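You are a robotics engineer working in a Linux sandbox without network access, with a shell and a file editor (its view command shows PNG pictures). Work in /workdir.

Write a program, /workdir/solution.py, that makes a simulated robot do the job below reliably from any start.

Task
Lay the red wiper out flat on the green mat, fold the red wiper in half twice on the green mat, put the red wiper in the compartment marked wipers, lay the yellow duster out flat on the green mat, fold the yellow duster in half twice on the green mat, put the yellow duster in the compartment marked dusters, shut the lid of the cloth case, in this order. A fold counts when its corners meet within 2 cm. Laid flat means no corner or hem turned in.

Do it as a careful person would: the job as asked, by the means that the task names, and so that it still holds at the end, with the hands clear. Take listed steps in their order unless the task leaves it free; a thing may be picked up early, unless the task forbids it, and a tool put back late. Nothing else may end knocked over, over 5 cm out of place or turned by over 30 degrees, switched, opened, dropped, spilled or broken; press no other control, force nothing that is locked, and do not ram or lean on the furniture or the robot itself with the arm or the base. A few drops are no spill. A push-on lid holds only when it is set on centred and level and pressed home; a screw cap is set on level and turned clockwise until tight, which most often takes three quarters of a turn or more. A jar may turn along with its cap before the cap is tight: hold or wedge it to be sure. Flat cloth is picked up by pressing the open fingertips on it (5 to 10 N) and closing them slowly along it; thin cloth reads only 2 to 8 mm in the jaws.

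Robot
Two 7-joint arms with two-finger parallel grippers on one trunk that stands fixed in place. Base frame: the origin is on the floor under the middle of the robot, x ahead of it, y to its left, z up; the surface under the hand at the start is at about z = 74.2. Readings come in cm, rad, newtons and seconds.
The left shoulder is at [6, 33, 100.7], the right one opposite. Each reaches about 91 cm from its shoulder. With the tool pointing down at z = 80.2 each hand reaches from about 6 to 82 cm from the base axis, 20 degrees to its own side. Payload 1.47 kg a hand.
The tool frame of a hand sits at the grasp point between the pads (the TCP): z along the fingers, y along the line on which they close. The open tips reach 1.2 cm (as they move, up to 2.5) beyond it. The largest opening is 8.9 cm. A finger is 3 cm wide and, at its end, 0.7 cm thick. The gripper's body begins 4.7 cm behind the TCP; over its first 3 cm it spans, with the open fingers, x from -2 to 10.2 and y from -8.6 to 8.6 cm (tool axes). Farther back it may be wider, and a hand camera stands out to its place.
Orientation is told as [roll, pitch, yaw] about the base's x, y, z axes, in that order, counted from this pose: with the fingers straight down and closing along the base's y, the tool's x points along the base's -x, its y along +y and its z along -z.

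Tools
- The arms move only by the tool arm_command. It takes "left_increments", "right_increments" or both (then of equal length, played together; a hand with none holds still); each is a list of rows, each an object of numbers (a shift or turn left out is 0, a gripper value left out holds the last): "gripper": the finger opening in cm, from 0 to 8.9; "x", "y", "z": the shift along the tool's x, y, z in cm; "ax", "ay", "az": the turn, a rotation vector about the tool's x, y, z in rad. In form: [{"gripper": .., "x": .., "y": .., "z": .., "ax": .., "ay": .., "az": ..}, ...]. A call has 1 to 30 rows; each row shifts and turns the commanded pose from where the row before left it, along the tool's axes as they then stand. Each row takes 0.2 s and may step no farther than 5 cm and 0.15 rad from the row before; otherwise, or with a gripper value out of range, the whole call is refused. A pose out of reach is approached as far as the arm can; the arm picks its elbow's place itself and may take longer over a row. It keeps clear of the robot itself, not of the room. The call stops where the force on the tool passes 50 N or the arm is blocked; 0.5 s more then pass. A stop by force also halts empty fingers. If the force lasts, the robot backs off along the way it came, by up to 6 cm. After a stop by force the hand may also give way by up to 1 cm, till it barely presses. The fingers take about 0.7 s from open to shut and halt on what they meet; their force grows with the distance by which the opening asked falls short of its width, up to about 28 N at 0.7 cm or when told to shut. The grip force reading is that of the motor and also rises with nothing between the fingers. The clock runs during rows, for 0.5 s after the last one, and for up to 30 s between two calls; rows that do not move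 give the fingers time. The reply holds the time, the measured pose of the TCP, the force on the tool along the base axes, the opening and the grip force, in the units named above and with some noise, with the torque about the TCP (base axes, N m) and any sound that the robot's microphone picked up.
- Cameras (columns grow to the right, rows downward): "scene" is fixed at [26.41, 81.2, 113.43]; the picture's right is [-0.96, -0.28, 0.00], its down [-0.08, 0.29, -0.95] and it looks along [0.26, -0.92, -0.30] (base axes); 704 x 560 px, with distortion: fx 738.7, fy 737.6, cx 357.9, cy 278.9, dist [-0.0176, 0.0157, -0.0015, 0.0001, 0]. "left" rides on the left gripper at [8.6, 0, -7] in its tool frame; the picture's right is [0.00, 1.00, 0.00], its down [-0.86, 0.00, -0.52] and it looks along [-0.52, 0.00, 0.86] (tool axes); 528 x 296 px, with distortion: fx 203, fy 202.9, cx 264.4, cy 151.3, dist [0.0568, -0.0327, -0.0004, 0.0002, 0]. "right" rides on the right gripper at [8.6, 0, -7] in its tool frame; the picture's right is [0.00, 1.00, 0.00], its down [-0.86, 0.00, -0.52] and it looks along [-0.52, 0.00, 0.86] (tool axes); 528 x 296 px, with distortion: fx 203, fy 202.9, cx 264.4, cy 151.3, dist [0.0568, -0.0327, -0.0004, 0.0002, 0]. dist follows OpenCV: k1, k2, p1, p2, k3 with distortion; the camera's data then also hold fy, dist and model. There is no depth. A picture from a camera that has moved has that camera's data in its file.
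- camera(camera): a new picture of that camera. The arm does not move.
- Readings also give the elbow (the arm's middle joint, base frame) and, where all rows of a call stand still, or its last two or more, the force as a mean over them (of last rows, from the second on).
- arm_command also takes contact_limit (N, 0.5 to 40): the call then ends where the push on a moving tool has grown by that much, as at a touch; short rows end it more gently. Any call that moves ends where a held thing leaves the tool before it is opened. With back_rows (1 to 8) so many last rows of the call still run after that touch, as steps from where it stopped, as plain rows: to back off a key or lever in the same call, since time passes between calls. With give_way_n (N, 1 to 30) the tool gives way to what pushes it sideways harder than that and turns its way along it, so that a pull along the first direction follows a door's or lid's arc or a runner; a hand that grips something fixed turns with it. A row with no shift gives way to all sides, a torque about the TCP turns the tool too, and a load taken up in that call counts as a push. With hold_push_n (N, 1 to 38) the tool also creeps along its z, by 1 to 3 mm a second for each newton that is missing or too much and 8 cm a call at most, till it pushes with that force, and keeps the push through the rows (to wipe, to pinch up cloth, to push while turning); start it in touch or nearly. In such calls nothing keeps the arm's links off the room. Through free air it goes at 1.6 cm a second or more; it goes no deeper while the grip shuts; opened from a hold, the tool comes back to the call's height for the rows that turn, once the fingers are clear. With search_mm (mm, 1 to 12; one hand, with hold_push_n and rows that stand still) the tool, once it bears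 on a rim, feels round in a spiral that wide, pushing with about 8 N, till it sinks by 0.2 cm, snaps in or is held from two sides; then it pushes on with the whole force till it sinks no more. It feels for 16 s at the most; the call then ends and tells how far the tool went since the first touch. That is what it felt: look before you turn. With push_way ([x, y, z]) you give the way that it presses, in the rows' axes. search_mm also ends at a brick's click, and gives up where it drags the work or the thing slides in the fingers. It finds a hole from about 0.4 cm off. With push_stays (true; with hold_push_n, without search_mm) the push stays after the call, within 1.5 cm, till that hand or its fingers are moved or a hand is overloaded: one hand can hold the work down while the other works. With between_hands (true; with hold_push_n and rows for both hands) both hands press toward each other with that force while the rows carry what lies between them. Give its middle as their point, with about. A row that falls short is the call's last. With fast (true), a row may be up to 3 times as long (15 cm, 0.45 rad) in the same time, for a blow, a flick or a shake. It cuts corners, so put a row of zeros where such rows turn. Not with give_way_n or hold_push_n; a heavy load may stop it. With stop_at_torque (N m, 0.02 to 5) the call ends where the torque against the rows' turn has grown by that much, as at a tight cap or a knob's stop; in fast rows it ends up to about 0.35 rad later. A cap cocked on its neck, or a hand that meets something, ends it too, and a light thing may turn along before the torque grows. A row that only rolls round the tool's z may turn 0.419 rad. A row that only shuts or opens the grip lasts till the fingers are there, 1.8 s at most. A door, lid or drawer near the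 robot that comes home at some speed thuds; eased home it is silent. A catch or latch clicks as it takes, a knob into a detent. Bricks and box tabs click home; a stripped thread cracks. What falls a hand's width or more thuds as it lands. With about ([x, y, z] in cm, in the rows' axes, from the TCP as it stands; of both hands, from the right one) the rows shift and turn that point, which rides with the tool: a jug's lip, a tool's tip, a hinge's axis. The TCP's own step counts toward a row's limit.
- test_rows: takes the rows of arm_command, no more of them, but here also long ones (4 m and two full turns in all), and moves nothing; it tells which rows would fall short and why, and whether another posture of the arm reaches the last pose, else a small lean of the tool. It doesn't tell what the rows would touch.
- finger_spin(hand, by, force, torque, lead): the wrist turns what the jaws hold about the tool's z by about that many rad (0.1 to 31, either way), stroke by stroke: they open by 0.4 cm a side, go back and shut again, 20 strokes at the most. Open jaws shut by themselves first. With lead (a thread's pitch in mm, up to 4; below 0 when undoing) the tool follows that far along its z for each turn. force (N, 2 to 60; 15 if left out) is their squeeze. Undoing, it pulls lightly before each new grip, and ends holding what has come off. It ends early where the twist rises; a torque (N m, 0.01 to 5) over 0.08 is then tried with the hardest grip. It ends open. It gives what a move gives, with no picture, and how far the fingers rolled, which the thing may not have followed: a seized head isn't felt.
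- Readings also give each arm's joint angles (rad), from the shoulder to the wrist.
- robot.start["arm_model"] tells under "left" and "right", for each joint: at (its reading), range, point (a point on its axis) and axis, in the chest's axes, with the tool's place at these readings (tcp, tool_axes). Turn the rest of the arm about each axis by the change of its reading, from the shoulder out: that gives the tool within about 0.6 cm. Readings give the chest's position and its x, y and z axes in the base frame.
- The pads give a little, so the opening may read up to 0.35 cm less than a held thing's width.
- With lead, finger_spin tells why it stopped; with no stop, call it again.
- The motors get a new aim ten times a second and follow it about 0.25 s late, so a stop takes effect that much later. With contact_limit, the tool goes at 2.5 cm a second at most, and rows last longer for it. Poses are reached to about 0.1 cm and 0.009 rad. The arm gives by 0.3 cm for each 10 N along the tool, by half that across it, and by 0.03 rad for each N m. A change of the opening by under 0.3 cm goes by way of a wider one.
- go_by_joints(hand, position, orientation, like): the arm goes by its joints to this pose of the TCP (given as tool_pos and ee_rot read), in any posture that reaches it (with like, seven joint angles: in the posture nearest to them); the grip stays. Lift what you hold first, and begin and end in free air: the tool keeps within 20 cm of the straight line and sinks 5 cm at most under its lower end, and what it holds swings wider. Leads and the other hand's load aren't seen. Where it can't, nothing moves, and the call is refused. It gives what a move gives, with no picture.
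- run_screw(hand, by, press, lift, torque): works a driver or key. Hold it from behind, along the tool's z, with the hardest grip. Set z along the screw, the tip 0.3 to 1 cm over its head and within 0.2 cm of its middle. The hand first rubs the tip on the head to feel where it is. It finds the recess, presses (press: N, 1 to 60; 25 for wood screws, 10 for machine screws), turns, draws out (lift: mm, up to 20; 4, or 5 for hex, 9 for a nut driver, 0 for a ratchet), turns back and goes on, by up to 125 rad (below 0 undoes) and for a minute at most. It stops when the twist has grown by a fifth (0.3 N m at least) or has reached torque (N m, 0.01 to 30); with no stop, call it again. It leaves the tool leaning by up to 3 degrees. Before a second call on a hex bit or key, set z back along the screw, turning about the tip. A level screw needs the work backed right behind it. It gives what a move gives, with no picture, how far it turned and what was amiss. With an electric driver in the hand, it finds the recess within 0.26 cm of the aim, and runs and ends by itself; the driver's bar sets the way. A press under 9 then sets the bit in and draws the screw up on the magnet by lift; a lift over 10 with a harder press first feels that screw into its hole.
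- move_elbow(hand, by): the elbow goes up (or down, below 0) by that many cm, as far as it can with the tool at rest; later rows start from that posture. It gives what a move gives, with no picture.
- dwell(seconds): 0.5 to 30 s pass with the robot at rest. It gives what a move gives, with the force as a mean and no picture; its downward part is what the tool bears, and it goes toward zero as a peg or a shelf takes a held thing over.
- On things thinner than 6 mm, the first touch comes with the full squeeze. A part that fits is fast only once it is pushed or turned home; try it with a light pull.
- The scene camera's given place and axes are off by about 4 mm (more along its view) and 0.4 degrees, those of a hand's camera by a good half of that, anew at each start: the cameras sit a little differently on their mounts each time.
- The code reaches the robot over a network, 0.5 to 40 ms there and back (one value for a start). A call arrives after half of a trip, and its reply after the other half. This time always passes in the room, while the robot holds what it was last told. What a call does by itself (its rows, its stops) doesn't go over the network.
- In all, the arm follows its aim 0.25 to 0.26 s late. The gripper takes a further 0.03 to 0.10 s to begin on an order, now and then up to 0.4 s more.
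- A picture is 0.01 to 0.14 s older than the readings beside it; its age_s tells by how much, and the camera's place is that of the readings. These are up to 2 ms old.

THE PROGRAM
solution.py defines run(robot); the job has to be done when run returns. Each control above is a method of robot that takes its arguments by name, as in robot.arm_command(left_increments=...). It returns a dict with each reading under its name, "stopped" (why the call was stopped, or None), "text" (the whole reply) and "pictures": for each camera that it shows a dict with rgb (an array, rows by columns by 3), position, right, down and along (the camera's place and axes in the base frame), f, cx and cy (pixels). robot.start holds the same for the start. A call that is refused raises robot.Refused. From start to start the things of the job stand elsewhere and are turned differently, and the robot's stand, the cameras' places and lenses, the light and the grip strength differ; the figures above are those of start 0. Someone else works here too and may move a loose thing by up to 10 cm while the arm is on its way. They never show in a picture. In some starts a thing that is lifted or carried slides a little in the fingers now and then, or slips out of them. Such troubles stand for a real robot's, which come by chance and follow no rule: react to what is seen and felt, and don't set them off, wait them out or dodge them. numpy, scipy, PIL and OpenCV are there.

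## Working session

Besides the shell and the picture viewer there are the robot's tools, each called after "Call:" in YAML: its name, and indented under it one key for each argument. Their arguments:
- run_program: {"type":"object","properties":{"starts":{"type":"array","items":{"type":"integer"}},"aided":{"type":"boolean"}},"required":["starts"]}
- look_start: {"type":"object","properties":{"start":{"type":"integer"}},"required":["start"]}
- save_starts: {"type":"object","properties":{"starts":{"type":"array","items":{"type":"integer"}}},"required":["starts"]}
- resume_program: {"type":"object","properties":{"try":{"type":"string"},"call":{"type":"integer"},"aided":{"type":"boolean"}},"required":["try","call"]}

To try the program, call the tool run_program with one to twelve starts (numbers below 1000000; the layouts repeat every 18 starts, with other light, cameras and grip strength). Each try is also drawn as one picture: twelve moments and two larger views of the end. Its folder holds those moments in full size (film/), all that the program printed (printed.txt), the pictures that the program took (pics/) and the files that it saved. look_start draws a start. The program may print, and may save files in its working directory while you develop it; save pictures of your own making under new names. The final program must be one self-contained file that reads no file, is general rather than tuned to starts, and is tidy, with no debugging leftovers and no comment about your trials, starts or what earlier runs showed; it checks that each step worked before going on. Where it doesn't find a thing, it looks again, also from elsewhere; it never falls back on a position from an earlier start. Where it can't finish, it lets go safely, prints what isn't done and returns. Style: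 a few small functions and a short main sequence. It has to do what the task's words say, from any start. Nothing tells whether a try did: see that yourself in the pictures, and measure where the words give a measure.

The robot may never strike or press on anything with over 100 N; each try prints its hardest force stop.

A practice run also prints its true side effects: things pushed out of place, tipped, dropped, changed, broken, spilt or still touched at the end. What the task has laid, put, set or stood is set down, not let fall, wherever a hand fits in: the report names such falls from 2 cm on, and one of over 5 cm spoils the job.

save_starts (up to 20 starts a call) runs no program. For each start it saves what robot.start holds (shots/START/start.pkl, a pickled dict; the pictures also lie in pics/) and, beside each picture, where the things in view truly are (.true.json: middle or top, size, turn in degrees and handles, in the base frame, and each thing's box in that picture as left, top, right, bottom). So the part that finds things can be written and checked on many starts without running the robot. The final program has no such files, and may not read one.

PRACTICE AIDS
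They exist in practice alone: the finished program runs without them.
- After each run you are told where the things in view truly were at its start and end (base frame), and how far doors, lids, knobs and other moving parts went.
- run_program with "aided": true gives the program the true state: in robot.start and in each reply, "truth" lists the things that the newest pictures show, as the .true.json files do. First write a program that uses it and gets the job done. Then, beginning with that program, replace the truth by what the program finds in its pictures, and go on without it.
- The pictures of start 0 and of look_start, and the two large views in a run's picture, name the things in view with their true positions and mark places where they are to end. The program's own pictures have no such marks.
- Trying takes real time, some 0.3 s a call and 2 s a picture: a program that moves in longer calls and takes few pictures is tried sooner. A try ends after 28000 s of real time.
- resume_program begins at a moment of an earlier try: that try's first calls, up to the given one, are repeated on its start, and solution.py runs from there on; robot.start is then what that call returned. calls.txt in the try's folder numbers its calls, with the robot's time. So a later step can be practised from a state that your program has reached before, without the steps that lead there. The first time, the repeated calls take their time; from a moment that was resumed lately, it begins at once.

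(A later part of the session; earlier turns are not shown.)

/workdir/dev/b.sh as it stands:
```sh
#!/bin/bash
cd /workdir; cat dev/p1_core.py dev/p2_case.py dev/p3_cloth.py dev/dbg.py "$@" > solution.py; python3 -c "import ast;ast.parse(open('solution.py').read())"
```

View /workdir/dev/m.png

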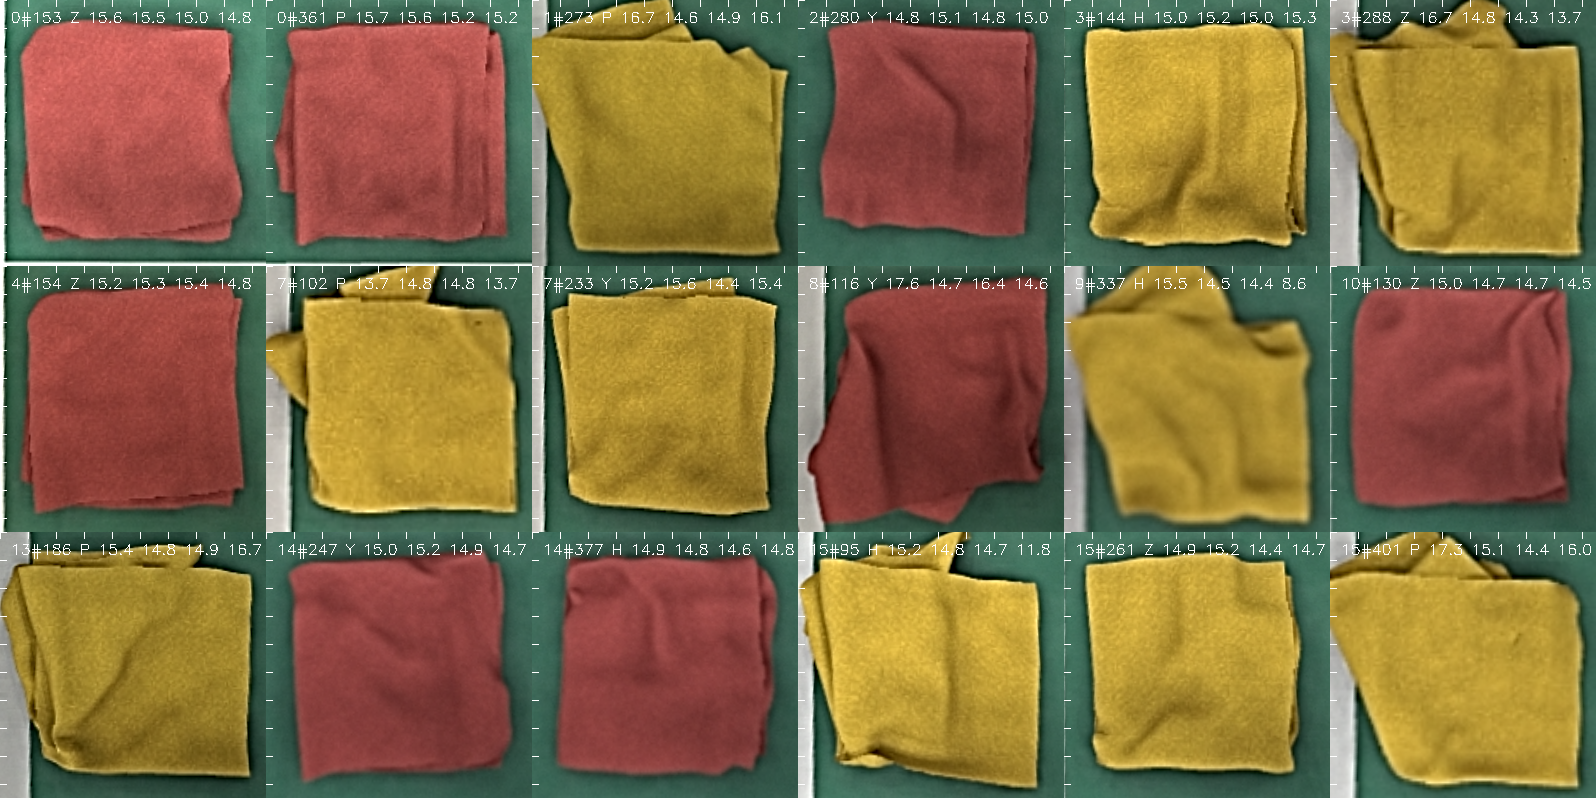

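View /workdir/dev/m1.png

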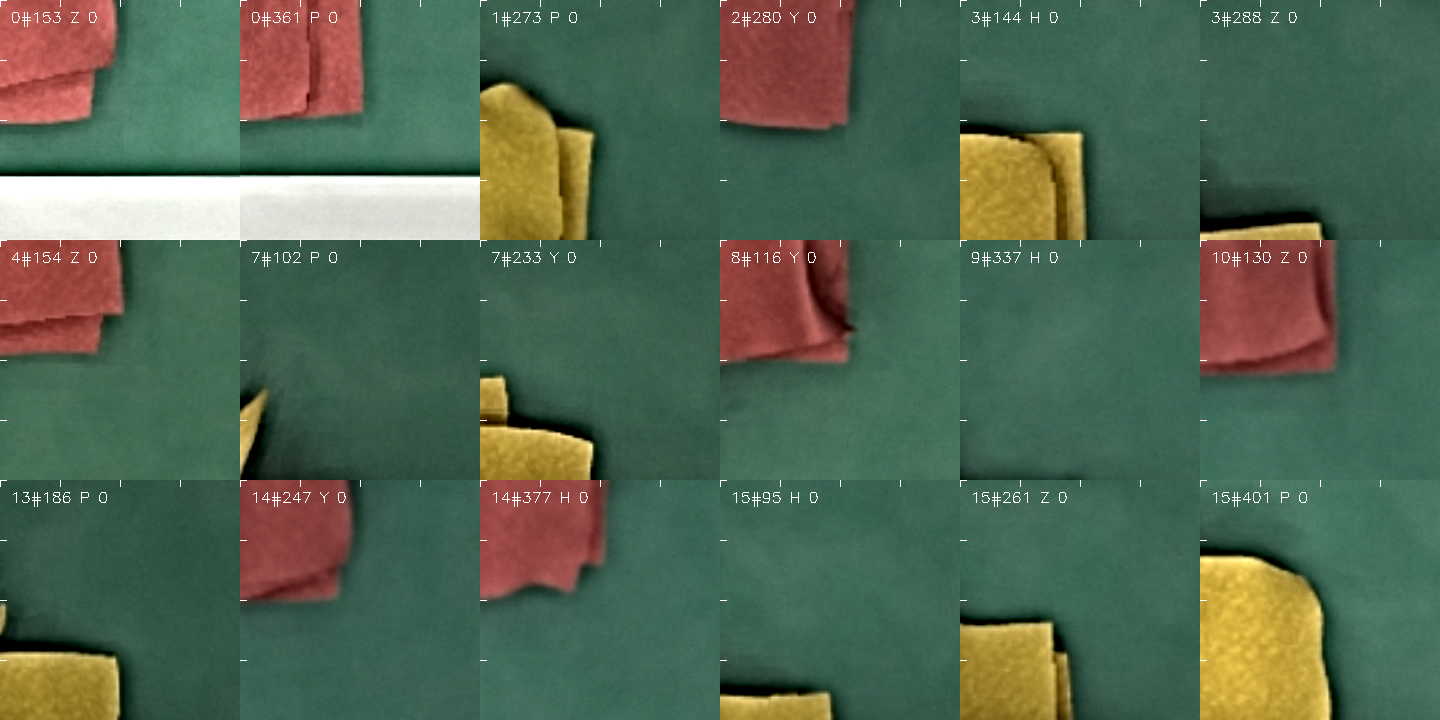

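```bash
cd /workdir; wc -l src/*.py; cat src/b.sh; cat src/c_cloth.py
```

```text
  347 src/a_core.py
  236 src/b_case.py
  634 src/c_cloth.py
   74 src/spy.py
 1291 total
#!/bin/bash
# b.sh final | b.sh [extra files]
cd /workdir
if [ "$1" = final ]; then cat src/a_core.py src/b_case.py src/c_cloth.py > solution.py; else cat src/a_core.py src/b_case.py src/c_cloth.py src/spy.py "$@" > solution.py; fi
python3 -c "import ast;ast.parse(open('solution.py').read())"
# ---------------------------------------------------------------- cloth: seeing

SIDE = 29.5   # a cloth's side
FLAT = 1.0    # the greatest flaw of a cloth that counts as flat
X, Y = np.eye(2)


def silhouette(view, colour):
    """The pixels of the largest patch of a colour, and its border to a fraction of a pixel."""
    _, parts, stats, _ = cv2.connectedComponentsWithStats(opened(view.colour[colour], 3))
    patch = parts == 1 + np.argmax(np.r_[stats[1:, cv2.CC_STAT_AREA], 0])
    if patch.sum() < 300:
        return patch, np.zeros((1, 2))
    tint = view.rgb[..., 0] - view.rgb[..., 1 if colour == "red" else 2]
    tint = np.where(grown(~patch, 3), tint / max(np.median(tint[patch]), 1) * grown(patch, 5), 1)
    fine = np.uint8(cv2.resize(np.float32(tint), None, fx=4, fy=4) > 0.3)
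    return patch, (max(cv2.findContours(fine, cv2.RETR_EXTERNAL, cv2.CHAIN_APPROX_NONE)[0], key=len)[:, 0] - 1.5) / 4


class Outline:
    """The outline of a cloth, seen from above."""

    STEP = 0.25

    def __init__(self, view, colour, z):
        patch, border = silhouette(view, colour)
        edge = gaussian_filter1d(on_plane(view.camera, border, z), 2.0, axis=0, mode="wrap")
        moments = cv2.moments(np.float32(edge))
        self.area = moments["m00"]
        self.middle = np.array([moments["m10"], moments["m01"]]) / max(self.area, 1)
        self.found = 100 < self.area < 1400 and np.abs(self.middle - [55, 0]).max() < 80
        self.whole = not (grown(patch, 5) & ~np.pad(view.clear[1:-1, 1:-1], 1)).any()
        if self.found:
            run = np.concatenate([[0], np.cumsum(np.linalg.norm(np.diff(edge, axis=0), axis=1))])
            self.edge = np.stack([np.interp(np.arange(0, run[-1], self.STEP), run, e) for e in edge.T], 1)
            self.cover = cv2.fillPoly(np.zeros(MAP_SHAPE, np.uint8), [np.int32(to_cells(self.edge)[:, ::-1] + 0.5)], 1) > 0

    def bends(self, arm):
        """For each point of the outline, the inner angle between the points an arm's length away, and the way that halves it."""
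        before, after = (np.roll(self.edge, sign * int(arm / self.STEP), 0) - self.edge for sign in (1, -1))
        sense = np.sign(cross(self.edge, np.roll(self.edge, -1, 0)).sum())
        angle = np.arctan2(sense * cross(after, before), (after * before).sum(1)) % (2 * np.pi)
        return angle, way(np.arctan2(after[:, 1], after[:, 0]) + sense * angle / 2).T

    def corners(self, widest=2.65):
        """The places where the outline juts out."""
        angle, inward = self.bends(4.0)
        sharpest = (angle == minimum_filter1d(angle, 17, mode="wrap")) & (angle < widest)
        return [Corner(self.edge[i], inward[i], angle[i]) for i in np.flatnonzero(sharpest)]

    def inward(self, a, b):
        """The direction into the cloth, square to the line from a to b."""
        return leftward(unit(b - a)) * np.sign(cross(b - a, self.middle - a))

    def straying(self, a, b):
        """How far the cloth stands out beyond the line from a to b, plus how far its edge falls short of it."""
        out = (a - self.edge) @ self.inward(a, b)
        slot = np.int32(((self.edge - a) @ unit(b - a)) // 2)
        short = [-out[slot == s].max() for s in range(int(np.linalg.norm(b - a) // 2)) if (slot == s).any()]
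        return out.max() + np.maximum(short, 0).sum() / max(len(short), 1)

    def frame(self):
        """Where the corners would be if the middle parts of the four sides ran on straight."""
        box, lines = np.array(cv2.boxPoints(cv2.minAreaRect(np.float32(self.edge))), float), []
        for a, b in zip(box, np.roll(box, -1, 0)):
            share, off = (self.edge - a) @ (b - a) / ((b - a) @ (b - a)), np.abs(cross(unit(b - a), self.edge - a))
            near = self.edge[(abs(share - 0.5) < 0.3) & (off < 4)]
            fit = cv2.fitLine(np.float32(near if len(near) > 5 else [a, b]), cv2.DIST_HUBER, 0, 0.01, 0.01).ravel()
            lines.append((fit[2:], fit[:2]))
        return np.array([p + u * cross(q - p, v) / cross(u, v) for (p, u), (q, v) in zip(lines, np.roll(lines, 1, 0))], float)

    def ends(self, direction):
        """The frame's corners: the two that lie toward a direction, then the other two; the left one first."""
        frame = self.frame()
        frame = frame[np.argsort(-frame @ direction)]
        return np.array([pair[np.argsort(-cross(direction, pair))] for pair in (frame[:2], frame[2:])])

    def threads(self, direction, inset=2.0):
        """The lines over the cloth that run a little inside its left and its right side, each from its front end to its rear."""
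        lines = []
        for (front, rear), side in zip(self.ends(direction).swapaxes(0, 1), (1, -1)):
            along = unit(front - rear)
            start = rear - side * inset * leftward(along)
            reach = ((self.edge - start) @ along)[np.abs(cross(along, self.edge - start)) < 0.25]
            lines.append(start + np.outer([reach.max(), reach.min()] if len(reach) else [0, 0], along))
        return np.array(lines)

    def lengths(self, direction, inset=2.0):
        return np.linalg.norm(np.diff(self.threads(direction, inset), axis=1)[:, 0], axis=1)

    def shortages(self, direction):
        """By how much the cloth is too short along a direction, on ten threads from its left side to its right."""
        lengths = np.array([self.lengths(direction, inset) for inset in np.linspace(2.2, 13.3, 5)])
        return SIDE - np.r_[lengths[:, 0], lengths[::-1, 1]]

    def flaw(self):
        """By how much the cloth is too short in the worst place, or a hem is turned in."""
        frame = self.frame()
        hems = frame + np.linspace(0.1, 0.9, 15)[:, None, None] * (np.roll(frame, -1, 0) - frame)
        dent = np.linalg.norm(hems[..., None, :] - self.edge, axis=-1).min(-1).max()
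        return max(dent - 0.6, self.shortages(X).max(), self.shortages(Y).max())

    def blunt_corners(self):
        """Those of the frame's corners at which the cloth has no sharp tip."""
        angle = self.bends(1.75)[0]
        return [p for p in self.frame() if angle[np.linalg.norm(self.edge - p, axis=1) < 3].min(initial=np.pi) > 2.13]

    def overhang(self, mat):
        return np.abs(self.edge - mat).max() - MAT_HALF

    def lies_flat(self, mat):
        return self.area > 0.92 * SIDE ** 2 and self.flaw() < FLAT and not self.blunt_corners() and self.overhang(mat) < 1

    def covers(self, points):
        return self.cover[tuple(np.moveaxis(np.int32(np.clip(to_cells(points) + 0.5, 0, np.array(MAP_SHAPE) - 1)), -1, 0))]

    def seat(self, tip, inward, opening):
        """The spot nearest to a tip where both open fingertips, closing inward, stand on the cloth."""
        turn = np.array([inward, leftward(inward)])
        spots = tip + np.stack(np.meshgrid(np.arange(0, 8, 0.2), np.arange(-5, 5, 0.2)), -1).reshape(-1, 2) @ turn
        sole = np.array([[opening / 2 + out, side] for out in (0.3, 0.9) for side in np.linspace(-1.5, 1.5, 7)])
        shares = [self.covers(spots[:, None] + sign * sole @ turn).mean(1) for sign in (1, -1)]
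        return spots[np.argmin(np.linalg.norm(spots - tip, axis=1) + 50 * np.maximum(0.8 - np.minimum(*shares), 0))]


def find_cloth(rig, colour, spot, distance, height=LOW, z=TABLE + 0.3):
    """A cloth's whole outline; it is sought at a spot first, then all over the table."""
    for place, away in [(spot, distance)] + [(p, 54) for p in LOOKOUTS]:
        cloth = Outline(rig.look_down(place, away, height), colour, z)
        if cloth.found and not cloth.whole:
            cloth = Outline(rig.look_down(cloth.middle + [3, 0], min(away + 12, 56), CLEAR), colour, z)
        if cloth.found:
            return cloth
        height = CLEAR
    raise Trouble(f"the {colour} cloth is not to be seen")


def find_hems(view, colour, spot, inward):
    """How far inward of a spot a strip's edge lies, and how much of its lower layer shows: the upper hem draws a dark line on it."""
    depth, t = np.arange(-3, 7, 0.05), np.arange(-2, 2, 0.1)
    points = level(spot + depth[:, None, None] * inward + t[:, None] * leftward(inward), TABLE + 0.3)
    edge = np.median(depth[(view.sample(view.colour[colour], points) > 0.5).argmax(0)])
    if abs(edge) > 2.5:
        raise Trouble("the strip's edge is not where it was seen")
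    dip = gaussian_filter(np.log(view.sample(view.rgb[..., 0], points) + 1), (3, 3), order=(2, 0)) * 9
    dip[(depth < edge + 0.4) | (depth > edge + 3.6)] = 0
    lined = dip.max(0) > 0.02
    return edge, np.percentile(depth[dip.argmax(0)][lined], 35) + 0.15 - edge if lined.mean() > 0.5 else 0.0


# ---------------------------------------------------------------- cloth: handling

PINCH_Z = TABLE + TIP + 0.3
PINCH = 4.4   # the opening from which cloth is pinched
PRESS = 8.5   # the force with which the fingertips take hold of flat cloth


def clearance(left, right):
    """The gap between the two arms, or between the two hands with their cameras, seen from above."""
    arms = [np.linspace(SHOULDER[hand][:2], p[:2], 25) for hand, p in zip(HANDS, (left, right))]
    hands = [p[:2] + np.array([[-9, 0], [-5, 0], [2.5, 0], [0, 5], [0, -5]]) @ [way(p[3]), leftward(way(p[3]))] for p in (left, right)]
    return min(cdist(*arms).min() - 12, cdist(*hands).min() - 7)


def grasps_at(hand, xy, inward):
    """The grasps in which a hand can pinch at a spot with its jaws along a direction, the easier one first."""
    grasps = [Grasp(aim(hand, xy, PINCH_Z, bearing(inward) + side * np.pi / 2), side) for side in (1, -1)]
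    return sorted((g for g in grasps if abs(twist(hand, g.pose)) < 2.7 and 20.5 < stretch(hand, g.pose) < 65.5),
                  key=lambda g: abs(twist(hand, g.pose)))


def best_pair(lefts, rights):
    """The cost of the most comfortable pair of grasps for the two hands, and that pair."""
    pairs = [(max(0, 6 - gap) ** 2 / 8 + 0.15 * (abs(twist("left", a.pose)) + abs(twist("right", b.pose))), {"left": a, "right": b})
             for a in lefts for b in rights for gap in [clearance(a.pose, b.pose)] if gap > 1.5 and a.pose[1] > b.pose[1] - 12]
    return cheapest(pairs)


def hover(rig, poses, opening, above=3.5, height=LOW):
    rig.travel({h: shifted(p, z=above) for h, p in poses.items()}, height, grip=opening)


def descend(rig, poses):
    """Brings hovering hands straight over their poses, then down to them or till they touch."""
    rig.move({h: [shifted(p, z=min(1.5, rig.where(h)[2] - p[2]))] for h, p in poses.items()}, 10)
    rig.move({h: [p] for h, p in poses.items()}, contact_limit=8)


def stroke(rig, grasps, first, last, force, tilt=0.0):
    """Opens or shuts the fingers slowly while they press on the cloth; the lower finger of a tilted hand keeps its height."""
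    widths = np.linspace(first, last, int(abs(last - first) / 0.4) + 1)
    rig.command({h: [{}] * 4 + [{"gripper": float(b), "y": float(g.side * (b - a) / 2), "z": float(tips(a) - tips(b) + tilt * (a - b))}
                                for a, b in zip(widths, widths[1:])] for h, g in grasps.items()}, hold_push_n=force)


def slide(rig, poses, shift, force):
    """Presses the fingertips on the cloth and draws its top layer along."""
    descend(rig, poses)
    steps = int(np.linalg.norm(shift) / 0.5) + 1
    rig.command({h: [{}] * 4 + [row_between(p, shifted(p, shift / steps))] * steps + [{}] for h, p in poses.items()}, hold_push_n=force)


def check_hold(rig, hands):
    if not all(map(rig.holds, hands)):
        raise Trouble("a hand has no cloth")


def pinch(rig, grasps, opening=PINCH):
    """Pinches up the cloth under hovering hands."""
    descend(rig, {h: g.pose for h, g in grasps.items()})
    stroke(rig, grasps, opening, 0, PRESS)
    rig.grip(grasps, 0)
    rig.rise(grasps, 2.5, 5)
    check_hold(rig, grasps)


def pick(rig, grasps, opening=PINCH):
    hover(rig, {h: g.pose for h, g in grasps.items()}, opening, 6)
    pinch(rig, grasps, opening)


class Pair:
    """Both hands, moved as one with the cloth between them. Its angle is square to the line through the hands."""

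    def __init__(self, rig):
        self.rig = rig
        self.poses = {h: rig.where(h) for h in HANDS}
        gap = (self.poses["left"] - self.poses["right"])[:2]
        self.centre, self.span = self.poses["right"][:2] + gap / 2, np.linalg.norm(gap)
        self.angle = wrapped(bearing(gap) - np.pi / 2)

    def paths(self, stages, angle, span=None):
        """The hands' poses for stages (centre, height of the fingertips), at an angle or at a list of angles."""
        paths = {h: [] for h in HANDS}
        for (centre, height), angle in zip(stages, np.broadcast_to(angle, len(stages))):
            turn = np.array([way(angle - self.angle), leftward(way(angle - self.angle))])
            for hand, p in self.poses.items():
                xy = centre + (p[:2] - self.centre) @ turn * (span or self.span) / self.span
                paths[hand].append(pose(xy, TABLE + TIP + height, p[3] + angle - self.angle, p[4:] @ turn))
        return paths

    def carry(self, stages, angle, speed, span=None, **options):
        self.rig.move(self.paths(stages, angle, span), speed, grip=0, **options)
        check_hold(self.rig, HANDS)

    def bring(self, goal, angle, heights, speed):
        """Lifts the cloth to the first height, and turns it on its way to a goal, which it reaches at the second."""
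        shares = np.array([0, 0.33, 0.67, 1])
        self.carry([(self.centre + (goal - self.centre) * s, np.interp(s, [0, 0.5], heights)) for s in shares],
                   self.angle + (angle - self.angle) * shares, speed)

    def lay(self, goal, angle, sense, track, speed=9.0):
        """Lays the hanging halves down, trailing, along a track of (distance past the goal, height), and lets the fold tip over."""
        ahead = sense * way(angle)
        self.carry([(goal + past * ahead, height) for past, height in track], angle, speed)
        self.rig.grip(HANDS, 1.8)
        past, height = track[-1]
        self.rig.move(self.paths([(goal + (past + 2.2) * ahead, height + up) for up in (2.2, 10)], angle), 8)


# ---------------------------------------------------------------- laying out

def work_spot(mat, slack):
    """The place nearest to both arms among those within a slack of the mat's middle."""
    return np.clip([50.0, -2.0], mat - slack, mat + slack)


def fetch(rig, mat, cloth, z):
    """Lifts the cloth by its middle from where it lies, at a height, and sets it down on the mat."""
    hand = "left" if cloth.middle[1] > 0 else "right"
    grasp = Grasp(aim(hand, cloth.seat(cloth.middle, Y, PINCH), z, np.pi), 0)
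    hover(rig, {hand: grasp.pose}, PINCH, 7, CLEAR)
< truncated lines 284-349 >
...inward)) for p, q in (spots, spots[::-1])])
            cost += (abs(apart - SIDE) + behind) / 4 + cloth.straying(a.point, b.point) / 2
            cost += 1.5 * abs(a.angle - np.pi / 2) + abs(b.angle - np.pi / 2) + any(np.linalg.norm(b.point - p) < 8 for p in holds)
            options.append((cost, pair))
    return cheapest(options)[1]


def lay_out(rig, mat, grasps, sense):
    """Lifts the cloth by both hands, pulls it taut and lays it down, drawing it along x; tells where the hands let go."""
    pair = Pair(rig)
    y = work_spot(mat, 4.5)[1]
    end = np.array([np.clip(mat[0] + sense * 18.5, 31, farthest(y, SIDE - 3) - 3), y])
    start = end - 31 * sense * X
    pair.bring(start, 0.0, (14, 34), 20)
    pair.carry([(start, 34)], 0.0, 2.5, max(pair.span, SIDE + 3), contact_limit=2.5)
    track = [(start + past * sense * X, height) for past, height in ((2, 27), (12, 18), (22, 9), (31, 0.7))]
    pair.carry(track, 0.0, 20, Pair(rig).span - 0.6)
    holds = [rig.where(h)[:2] for h in HANDS]
    stroke(rig, grasps, 0.2, 6.0, 4.0)
    rig.rise(HANDS, 8)
    return holds


def drag(rig, cloth, direction, distance):
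    """Presses on the cloth just inside one side and slides it that way, which draws out pleats and unrolls the opposite hem."""
    left, right = cloth.ends(direction)[0]
    along, opening = unit(left - right), 6.5
    if direction[0]:
        offsets = {"left": 9.3 * direction[0], "right": -9.3 * direction[0]}
    else:
        worst = np.average(np.linspace(12.5, -12.5, 10), weights=np.maximum(cloth.shortages(direction), 0.3) ** 2)
        offsets, opening = {"left" if direction[1] > 0 else "right": np.clip(worst, -7, 7)}, 8.4
    poses, inward = {}, leftward(along)
    for hand, offset in offsets.items():
        spot = (left + right) / 2 + offset * along - 2 * inward
        depth = max((cloth.seat(spot + finger * along, inward, 0) - spot) @ inward for finger in (opening / 2, -opening / 2))
        for grasp in grasps_at(hand, spot + (depth + 0.3) * inward, along)[:1]:
            poses[hand] = shifted(grasp.pose, z=tips(opening) - TIP)
    if len(poses) == len(offsets):
        hover(rig, poses, opening, 5)
        slide(rig, poses, -distance * inward, PRESS)
        rig.rise(poses, 6, 10, grip=opening + 0.5)


def drag_wanted(cloth, mat, direction):
    """How far to drag the cloth in a direction to make it whole and bring it on the mat, as far as there is room."""
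    bounds = np.clip(mat + [[-23, -29], [23, 22]], [26, -99], [farthest(cloth.middle[1], 18.6) + 2, 99])
    room = (bounds @ direction).max() - (cloth.edge @ direction).max()
    short, off_mat = cloth.shortages(direction).max(), ((mat - cloth.edge) @ direction).max() - MAT_HALF
    return min(room, 10, max((2 * short + 1.5) * (short >= FLAT), (off_mat + 2.5) * (off_mat > 0)))


def iron(rig, cloth, corner):
    """Pins the cloth near a corner with one finger and strokes the tip out with the other."""
    inward = unit(cloth.middle - corner)
    hands = HANDS if corner[1] > cloth.middle[1] else HANDS[::-1]
    for hand, grasp in [(h, g) for h in hands for g in grasps_at(h, corner + 4.2 * inward, inward)][:1]:
        hover(rig, {hand: grasp.pose}, 0.8, 5)
        descend(rig, {hand: grasp.pose})
        stroke(rig, {hand: grasp}, 0.8, 5.4, 5.0)
        rig.rise([hand], 6, 10)


def smooth_out(rig, mat, colour, spot, sense):
    """Drags a cloth that has just been laid down by each side that needs it, and irons its corners; gives its outline."""
    cloth = find_cloth(rig, colour, spot, 44)
    sound = min(Y, -Y, key=lambda side: cloth.straying(*cloth.ends(side)[0]))
    for turn, direction in enumerate([-sense * X, sound, sense * X, -sound] * 2):
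        if cloth.area < 690 or cloth.flaw() > np.interp(turn, [0, 4], [8, 2.5]):
            break
        distance = drag_wanted(cloth, mat, direction)
        if distance > 2:
            drag(rig, cloth, direction, distance)
            cloth = find_cloth(rig, colour, cloth.middle + distance * direction, 44)
    if cloth.flaw() < 2 * FLAT and cloth.blunt_corners():
        for corner in cloth.blunt_corners():
            iron(rig, cloth, corner)
        cloth = find_cloth(rig, colour, cloth.middle, 44)
    return cloth


def lay_flat(rig, mat, colour, spot, fold_sense):
    """Works the cloth till it is seen to lie flat on the mat, and gives its outline."""
    cloth = find_cloth(rig, colour, spot, 52, CLEAR)
    ahead, holds, last_hold = way(strip_place(mat)[1]), [], cloth.middle + 20
    for attempt in range(36):
        if cloth.lies_flat(mat):
            return cloth
        try:
            spread = cloth.area > (700 if attempt % 6 == 5 else 380 if attempt else 310) and cloth.overhang(mat) < 12
            grasps, sense = trailing_side(cloth, ahead, holds) if spread else None, 1
            if grasps:
                pick(rig, grasps)
                left, right = (g.pose[:2] for g in grasps.values())
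                sense = -1 if cross(left - right, cloth.middle - right) < 0 else 1
            elif attempt == 0 and cloth.overhang(mat) < 4:
                grasps = second_hold(rig, colour, *peel(rig, cloth, fold_sense))
            else:
                grasps = second_hold(rig, colour, *draw_out(rig, mat, cloth, last_hold))
            holds, ahead = lay_out(rig, mat, grasps, sense), sense * X
            cloth = smooth_out(rig, mat, colour, np.mean(holds, 0) - 12 * ahead, sense)
        except Trouble as trouble:
            print(f"laying out the {colour} cloth: {trouble}; going on")
            rig.retreat()
            cloth = find_cloth(rig, colour, work_spot(mat, 3.5), 52, CLEAR)
    raise Trouble(f"the {colour} cloth does not come to lie flat")


# ---------------------------------------------------------------- folding and stowing

FOLD_TRACK = [(-11, 14), (-8.5, 12.2), (-2.5, 7.2), (3.5, 2.7), (5.2, 1.6)]
STOW_TRACK = [(-6.5, 16), (-8.0, 14.8), (-8.0, 13.6), (-5.5, 12.3), (-0.5, 7.6), (3.7, 3.3), (5.0, 2.1)]


def strip_place(mat):
    """Where the strip is laid and the way its fold faces, so that both arms have room for the second fold."""
    spot = work_spot(mat, np.array([3.0, 5.0]))
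    return spot, np.clip(bearing(outward("right", spot)) + 0.55, 0.96, 1.31)


def fold_down(rig, goal, angle, sense):
    pair = Pair(rig)
    pair.bring(goal - sense * 11 * way(angle), angle, (16.5, 16.5), 10)
    pair.lay(goal, angle, sense, FOLD_TRACK)


def fold_first(rig, mat, colour, cloth):
    """Folds the flat cloth into a strip, and gives the strip's outline."""
    middles = cloth.threads(X).mean(1)
    heading = bearing(middles[0] - middles[1])
    pick(rig, {h: Grasp(aim(h, middle, PINCH_Z, heading), 0) for h, middle in zip(HANDS, middles)})
    spot, angle = strip_place(mat)
    fold_down(rig, spot, angle, 1)
    strip = find_cloth(rig, colour, spot, 38)
    if np.abs(strip.lengths(way(angle)) - SIDE / 2).max() > 0.8 or np.abs(strip.lengths(leftward(way(angle))) - 30).max() > 1.2:
        raise Trouble("the corners of the first fold do not meet")
    return strip


def bare_hem(rig, colour, hem, inward):
    """Slides the strip's upper layer back till a finger's corner fits on the lower hem; gives the pose on that hem and the width bared."""
    hover(rig, {"right": shifted(hem, 3.5 * inward)}, PINCH)
    BARED = VARIANT["bared"]
    for _ in range(6):
        edge, bared = find_hems(rig.look("right"), colour, hem[:2], inward)
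        log("HEMS", edge, bared)
        if abs(bared - BARED) < 0.3:
            return shifted(hem, edge * inward), bared
        slide(rig, {"right": shifted(hem, (edge + bared + 2.0) * inward)}, (BARED - bared + 0.45 * np.sign(BARED - bared)) * inward, 5.0)
        rig.rise(["right"], 2, 8)
        rig.move({"right": [shifted(hem, 3.5 * inward, 3.5)]}, 8)
    raise Trouble("the strip's lower hem cannot be bared")


def fold_second(rig, mat, colour, strip, sense):
    """Folds the strip into a packet whose new fold faces along x, in the given sense; gives the packet's outline.

    On the mat a pinch takes the top layer alone. So the open edge is pinched with leaning fingers whose corners
    press on the bared lower hem: its ridge rises between them with the upper layer on it.
    """
    hem, fold = strip.threads(leftward(way(strip_place(mat)[1]))).mean(1)
    inward = unit(fold - hem)
    lead = 0.35 * sense * leftward(inward)
    hem, bared = bare_hem(rig, colour, aim("right", hem + lead - 2.0 * inward, PINCH_Z + 0.1, bearing(inward)), inward)
    LEAN = VARIANT["lean"]
    back, drop = 1.5 * way(LEAN) + tips(PINCH) * leftward(way(LEAN))   # the finger's low corner, from the TCP
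    poses = {"left": aim("left", fold + lead + 1.9 * inward, PINCH_Z + 0.1, bearing(-inward)),
             "right": pose(hem[:2] + (0.4 * bared - 0.1 + back) * inward, TABLE + 0.35 + drop, hem[3], LEAN * inward)}
    hover(rig, poses, PINCH)
    descend(rig, poses)
    snap(rig, "right", "o")
    stroke(rig, {h: Grasp(p, 0) for h, p in poses.items()}, PINCH, 0, PRESS)
    rig.grip(HANDS, 0)
    log("LOWER", bared, rig.opening("right"))
    snap(rig, "right", "p")
    check_hold(rig, HANDS)
    here = shifted(rig.where("right"), z=0.3)
    if VARIANT["name"] == "P":
        rig.move({"right": [here]}, 5)
        rig.command({"right": [{"gripper": rig.opening("right") + 0.03}, {}, {}]})
        log("GRIP", rig.opening("right"), rig.state["right_grip_force"])
        rig.move({"right": [shifted(here, -(bared + 0.1) * inward)]}, 1.5, contact_limit=6)
        log("GRIP", rig.opening("right"), rig.state["right_grip_force"])
        snap(rig, "right", "b")
        rig.grip(["right"], 0)
    if VARIANT["name"] == "H":
        rig.move({"right": [here]}, 5)
        rig.grip(["right"], 1.3)
        upper = shifted(here, (0.6 * bared + 0.6) * inward)
        rig.move({"right": [shifted(upper, z=0.2)]}, 5)
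        slide(rig, {"right": upper}, -(bared + 0.35) * inward, 5.0)
        snap(rig, "right", "b")
        stroke(rig, {"right": Grasp(here, 0)}, 1.3, 0, 5.0)
        rig.grip(["right"], 0)
    rig.rise(HANDS, 2.5, 5, grip=0)
    log("JAWS", [rig.opening(h) for h in HANDS])
    snap(rig, "right", "d"); snap(rig, "left", "m")
    check_hold(rig, HANDS)
    spot = np.clip([47.5, 10.0], mat - 11.5, mat + 11.5)
    fold_down(rig, spot, 0.0, sense)
    return find_packet(rig, colour, spot, LOW, TABLE + 0.6)


def take_packet(rig, packet, sense, height):
    """Scoops the packet's fold up against a pressing finger, at both of its ends, and lifts it till it hangs."""
    left, right = packet.threads(sense * X)[::sense, 0]
    across, tilt, opening = unit(left - right), 0.2, 3.8
    ahead = -sense * leftward(across)
    grasps = {h: Grasp(aim(h, (left + right) / 2 - (1.05 - 2 * tilt) * ahead + side * 6.4 * across, PINCH_Z + 0.5, bearing(-side * across),
                           -tilt * ahead - side * 0.07 * across), sense * side) for h, side in zip(HANDS, (1, -1))}
    hover(rig, {h: g.pose for h, g in grasps.items()}, opening, 4, height)
    descend(rig, {h: g.pose for h, g in grasps.items()})
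    stroke(rig, grasps, opening, 0, PRESS, tilt)
    rig.grip(grasps, 0)
    rig.move({h: [rig.where(h) + pose(-2.5 * (tilt - 0.1) * ahead, 2.5, 0, (tilt - 0.1) * ahead)] for h in HANDS}, 5, grip=0)
    log("TAKE", [rig.opening(h) for h in HANDS])
    check_hold(rig, HANDS)
    pair = Pair(rig)
    pair.carry([(pair.centre - back * ahead, height) for back, height in ((2, 8), (6, 14), (8, 17))], pair.angle, 10)


def find_packet(rig, colour, spot, height, z):
    """The twice folded cloth's outline, if its layers cover one another."""
    packet = find_cloth(rig, colour, spot, 26 if height == LOW else 34, height, z)
    if np.abs(np.array([packet.lengths(X), packet.lengths(Y)]) - SIDE / 2).max() > 1.8:
        raise Trouble("the packet's corners do not meet")
    return packet


def stow(rig, mat, case, colour, packet, sense):
    """Fetches the case, with the cloth's compartment next to the packet, and lays the packet in."""
    goal = np.array([max(mat[0] - 13.5, 45), packet.edge[:, 1].min() - 22.5, np.pi * (sense > 0)])
    persist(rig, move_case, mat, case, goal)
    packet = find_packet(rig, colour, packet.middle, CLEAR, TABLE + 0.6)
    take_packet(rig, packet, sense, CLEAR)
    pair, angle = Pair(rig), wrapped(2 * case[2]) / 2
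    spot = on_case(case, [0, -sense * CASE_HALF[1] / 2, 0])[:2]
    pair.carry([(pair.centre, 20)], pair.angle, 10)
    pair.carry([(spot - sense * 5 * way(angle), 20)], angle, 8)
    pair.lay(spot, angle, sense, STOW_TRACK, 7)
    packet = find_packet(rig, colour, spot, CLEAR, TABLE + 1.0)
    case[:] = find_case(rig, case)
    if np.abs(in_case(case, packet.edge) + [0, sense * CASE_HALF[1] / 2]).max() > CASE_HALF[0]:
        raise Trouble("the packet does not lie within its compartment")


# ---------------------------------------------------------------- the job

def park_case(rig, mat, case):
    persist(rig, move_case, mat, case, np.array([*(mat - [2, 47]), -np.pi / 2]))


def free_cloth(rig, mat, case, colour):
    """Takes the cloth off the case if it lies in or on it; gives its place."""
    for _ in range(4):
        cloth = find_cloth(rig, colour, work_spot(mat, 8), 52, CLEAR)
        if (np.abs(in_case(case, cloth.edge)) > CASE_HALF - 1).any(1).all():
            return cloth.middle
        fetch(rig, mat, cloth, PINCH_Z + 0.5)
    raise Trouble(f"the {colour} cloth does not come off the case")


def put_away(rig, mat, case, colour, sense):
    """Lays a cloth out, folds it twice and stows it; begins anew if a step goes wrong."""
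    spot = mat + [0.0, 38.0]
    for _ in range(6):
        park_case(rig, mat, case)
        cloth = lay_flat(rig, mat, colour, spot, sense)
        try:
            strip = fold_first(rig, mat, colour, cloth)
            packet = fold_second(rig, mat, colour, strip, sense)
            return stow(rig, mat, case, colour, packet, sense)
        except Trouble as trouble:
            print(f"the {colour} cloth: {trouble}; laying it out anew")
            rig.retreat()
            spot = persist(rig, free_cloth, mat, case, colour)
    raise Trouble(f"the {colour} cloth keeps losing its shape")


def run(robot):
    rig = Rig(robot)
    undone = ["fold and stow the red wiper", "fold and stow the yellow duster", "put the case back and shut its lid"]
    try:
        rig.retreat()
        mat, home = persist(rig, survey)
        case = home.copy()
        park_case(rig, mat, case)
        persist(rig, calibrate, mat)
        for colour, sense in (("red", 1), ("yellow", -1)):
            put_away(rig, mat, case, colour, sense)
            undone.pop(0)
        persist(rig, move_case, mat, case, home[:3] - [*(1.5 * outward("right", home)), 0])
        persist(rig, shut_lid, mat, case)
        print("Done: both cloths are folded and in the shut case.")
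    except (Trouble, robot.Refused) as trouble:
        print(f"Giving up, as {trouble}. Not done: {'; '.join(undone)}.")
    rig.retreat()
```

```bash
cd /workdir; sed -n 278,352p src/c_cloth.py; cat src/spy.py; cat dev/x8.py
```

```text
    rig.grip([hand], PINCH)


def draw_out(rig, mat, cloth, last_hold):
    """Draws the heap out over the mat by a tip, which the left hand keeps; gives its grasp and the way it went."""
    corners = sorted(cloth.corners(), key=lambda c: 6 * abs(c.angle - np.pi / 2) - np.linalg.norm(c.point - last_hold))
    grasps = [g for c in corners for g in grasps_at("left", cloth.seat(c.point + 4.6 * c.inward, c.inward, 4.8), c.inward)
              if g.pose[0] + max(9, -12 * np.cos(g.pose[3])) < mat[0] + 33]
    if not grasps:
        fetch(rig, mat, cloth, PINCH_Z)
        raise Trouble("the cloth was out of the left hand's reach")
    first, direction = grasps[0], way(0.7)
    end = np.array([64.5, np.clip(mat[1] + 15, 9, 14)])
    last_hold[:] = first.pose[:2]
    pick(rig, {"left": first}, 4.8)
    last_hold[:] = end
    heading = bearing(direction) + np.pi / 2
    track = [pose(end - 38 * s * direction, TABLE + TIP + 1.5 + 38.5 * s, heading) for s in (1, 0.75, 0.5, 0.25, 0)]
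    rig.move({"left": [shifted(rig.where("left"), z=22)] + track}, 20, grip=0)
    return first, direction


def peel(rig, packet, sense):
    """Carries a packet's top tip over both folds with the left hand, which bares the next tip; gives its grasp and the way it went."""
    tip, direction = min(packet.frame(), key=lambda p: p @ [sense, 1]), way(np.pi / 2 - 0.6 * sense)
    for first in grasps_at("left", packet.seat(tip + 1.7 * Y, sense * X, PINCH), sense * X)[:1]:
        pick(rig, {"left": first})
        rig.move({"left": [first.pose + pose(23 * s * direction, z, -0.6 * sense * s) for s, z in ((0.3, 8), (0.7, 8), (1, 4))]}, 15, grip=0)
        return first, direction
    raise Trouble("the packet was out of the left hand's reach")


def second_hold(rig, colour, first, direction):
    """Takes the drawn-out cloth in the right hand too, at the corner that lies farthest to the side; gives both grasps."""
    check_hold(rig, ["left"])
    first, options = Grasp(rig.where("left"), first.side), []
    end = first.pose[:2]
    kite = Outline(rig.look_down(end - 20 * direction + [4, -10], 46), colour, TABLE + 0.3)
    for corner in kite.corners(widest=2.8) if kite.found else []:
        apart, inward = np.linalg.norm(corner.point - end), kite.inward(corner.point, end)
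        cost, pair = best_pair([first], grasps_at("right", kite.seat(corner.point, inward, PINCH), inward))
        if apart > 19 and pair:
            cost += abs(apart - 25) / 4 + 2 * abs(corner.angle - np.pi / 2) - abs(cross(direction, corner.point - end)) / 3
            options.append((cost, pair))
    if not options:
        raise Trouble("the cloth offers no second hold")
    pair = cheapest(options)[1]
    pick(rig, {"right": pair["right"]})
    return pair


def trailing_side(cloth, ahead, holds):
    """Grasps at the ends of the stretch of outline that looks most like a whole side and was laid down first."""
    corners, options = cloth.corners(), []
    rear = min([c.point @ ahead for c in corners], default=0)
    for a, b in product(corners, corners):
        apart, behind = np.linalg.norm(a.point - b.point), a.point @ ahead - rear
        if 18 < apart < 1.2 * SIDE and behind <= min(b.point @ ahead - rear, 6):
            inward = cloth.inward(a.point, b.point)
            spots = [cloth.seat(c.point, inward, PINCH) for c in (a, b)]
            cost, pair = cheapest([best_pair(grasps_at("left", p, inward), grasps_at("right", q, inward)) for p, q in (spots, spots[::-1])])
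            cost += (abs(apart - SIDE) + behind) / 4 + cloth.straying(a.point, b.point) / 2
            cost += 1.5 * abs(a.angle - np.pi / 2) + abs(b.angle - np.pi / 2) + any(np.linalg.norm(b.point - p) < 8 for p in holds)
            options.append((cost, pair))
    return cheapest(options)[1]


def lay_out(rig, mat, grasps, sense):
    """Lifts the cloth by both hands, pulls it taut and lays it down, drawing it along x; tells where the hands let go."""
    pair = Pair(rig)
    y = work_spot(mat, 4.5)[1]
    end = np.array([np.clip(mat[0] + sense * 18.5, 31, farthest(y, SIDE - 3) - 3), y])
    start = end - 31 * sense * X
    pair.bring(start, 0.0, (14, 34), 20)
    pair.carry([(start, 34)], 0.0, 2.5, max(pair.span, SIDE + 3), contact_limit=2.5)


# ================================================================ development hooks
import os, glob, builtins, traceback
START = int(os.getcwd().split('start')[-1].split('_')[0]) if 'start' in os.getcwd() else -1
STRIP_DIR = [1.05]
def snap(rig, hand, name):
    log('SNAP', name); rig.look(hand)
def _r(x):
    if isinstance(x, (np.ndarray, float, np.floating)): return np.round(np.asarray(x, float), 2).tolist()
    if isinstance(x, (tuple, list)): return [_r(y) for y in x]
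    if isinstance(x, Outline):
        d = way(STRIP_DIR[0]) if 330 < x.area < 520 else X
        fr = x.ends(d); skew = np.linalg.norm(fr[0,0]-fr[1,1]) - np.linalg.norm(fr[0,1]-fr[1,0])
        return f'area={x.area:.0f} whole={x.whole} mid={_r(x.middle)} short={x.shortages(X).max():.1f}/{x.shortages(Y).max():.1f} size={_r(np.r_[x.lengths(d), x.lengths(leftward(d))])} blunt={len(x.blunt_corners())} flaw={x.flaw():.2f} skew={skew:.2f}'
    if isinstance(x, dict): return {k: _r(v) for k, v in x.items()}
    return x
def log(*a):
    with open('log.txt', 'a') as f: builtins.print(*[_r(x) for x in a], file=f)
def print(*a):
    log('PRINT', *a)
    if a[0].startswith(('Done', 'Giving')): builtins.print(a[0][:150])
class Spy:
    def __init__(self, robot):
        self.r = robot; self.start = robot.start; self.Refused = robot.Refused; self.n = 0; self.t0 = time.time(); self.truth = {}
    def __getattr__(self, name):
        def call(**kw):
            try: r = getattr(self.r, name)(**kw)
            except self.Refused as e:
                log('REFUSED', name, str(e)[:200]); raise
            self.n += 1
            for t in r.get('truth') or []: self.truth[t['name']] = t
            if name == 'camera':
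                log(f'#{self.n} pic', max(glob.glob('pics/*.png'), key=lambda f: int(f[5:].split('_')[0])), *([] if kw['camera'] == 'scene' else [Rig.where(RIG, kw['camera']), RIG.opening(kw['camera'])]))
            elif 'time_s' in r:
                hs = [h for h in HANDS if h + '_increments' in kw or kw.get('hand') == h] or HANDS
                log(f"#{self.n} t={r['time_s']} real={time.time()-self.t0:.0f}", '' if name == 'arm_command' else name, *[f"{h[0]}:{r[h+'_tool_pos']} f={r[h+'_ft_force']} w={r[h+'_gripper_width']} q={np.round(r[h+'_joint angles'],1).tolist()} ez={r[h+'_elbow'][2]:.0f}".replace(', ', ',') for h in hs], str(r['stopped'] or '')[:110], *[l for l in r['text'].split('\n') if 'sound' in l or 'short' in l or 'heard' in l])
            return r
        return call
def _wrap(name, enter):
    f = globals()[name]
    def g(*a, **k):
        if enter: log('>>', name + (f"{'+-'[int(a[2].sum() < 0)]}{'xy'[int(a[2][1] != 0)]}{a[3]:.0f}" if name == 'drag' else ''))
        out = f(*a, **k)
        if not enter: log('==', name, out, *([(t['centre'], t['yaw']) for t in [RIG.robot.truth.get('cloth case')] if t] if name == 'fit_case' else []))
        if name == 'calibrate': STRIP_DIR[0] = strip_place(a[1])[1]
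        if name == 'calibrate': log('MOUNT', json.dumps(RIG.mounts['right'].tolist()), a[1], RIG.robot.truth.get('green mat', {}).get('top'))
        return out
    g.__name__ = name; globals()[name] = g
import json
for _n in 'find_cloth fit_case find_mat is_shut'.split(): _wrap(_n, False)
for _n in 'calibrate carry_case draw_out peel lay_out drag iron fetch lay_flat fold_first fold_second fold_down take_packet stow swing_lid shut_lid put_away'.split(): _wrap(_n, True)
def closeup(rig, colour, packet, z):
    sense = 1 if colour == 'red' else -1
    fr = packet.frame(); tip = fr[np.argmax(fr @ [-sense, -1])]
    log('CLOSE', tip, z)
    rig.look_down(tip + [2 * sense, 2], 19, LOW if z < TABLE + 0.8 else CLEAR, np.pi if sense < 0 else 2 * np.pi)
    rig.rise(['right'], 22)
_find_cloth = find_cloth
def find_cloth(rig, colour, spot, distance, height=LOW, z=TABLE + 0.3):
    out = _find_cloth(rig, colour, spot, distance, height, z)
    if (distance == 26 or z > TABLE + 0.8) and out.area < 330 and np.linalg.norm(out.middle - spot) < 4:
        with suppress(Trouble): closeup(rig, colour, out, z)
    return out
_init = Rig.__init__
def _rig_init(self, robot):
    global RIG
    RIG = self; _init(self, Spy(robot))
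Rig.__init__ = _rig_init
_run = run
def run(robot):
    try: (experiment if 'experiment' in globals() else _run)(robot)
    except Exception:
        log('CRASH', traceback.format_exc()); builtins.print(traceback.format_exc()[-300:])

VARIANT = {}
class Late(Exception): pass
_lay_out = lay_out
def lay_out(rig, *a):
    if time.time() - rig.robot.t0 > 3150: raise Late()
    return _lay_out(rig, *a)
KINDS = [("Z", 0.85, 0.45), ("P", 1.15, 0.35), ("Y", 1.05, 0.35), ("H", 1.15, 0.35)]
def experiment(robot):
    rig = Rig(robot)
    rig.retreat()
    mat, home = persist(rig, survey)
    case = home.copy()
    colour, sense = (("red", 1), ("yellow", -1))[START % 2]
    park_case(rig, mat, case)
    persist(rig, calibrate, mat)
    i = ORDER.index(START)
    spot, k = mat + [0.0, 38.0], i
    with suppress(Late):
        while time.time() - rig.robot.t0 < 3100:
            try:
                cloth = lay_flat(rig, mat, colour, spot, sense)
                spot = mat
                VARIANT.update(zip(("name", "bared", "lean"), KINDS[k % len(KINDS)])); log('VARIANT', VARIANT)
                strip = fold_first(rig, mat, colour, cloth)
                k += 1
                packet = fold_second(rig, mat, colour, strip, sense)
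                if np.abs(np.array([packet.lengths(X), packet.lengths(Y)]) - 15).max() < 1.0:
                    if 2850 < time.time() - rig.robot.t0 < 3150:
                        return stow(rig, mat, case, colour, packet, sense)
                    place = np.clip([47.5, 10.0], mat - 11.5, mat + 11.5)
                    take_packet(rig, packet, sense, LOW)
                    pair = Pair(rig)
                    pair.carry([(place - sense * 5 * X, 19.5)], 0.0, 8)
                    pair.lay(place, 0.0, sense, [(a, b - 0.4) for a, b in STOW_TRACK], 7)
                    packet = find_packet(rig, colour, place, LOW, TABLE + 0.6)
            except Trouble as e:
                log('FAILED', e); rig.retreat()
                if abs(wrapped(case[2] + np.pi / 2)) > 0.3: return
ORDER = [0, 1, 2, 3, 4, 7, 8, 9, 10, 13, 14, 15]
```

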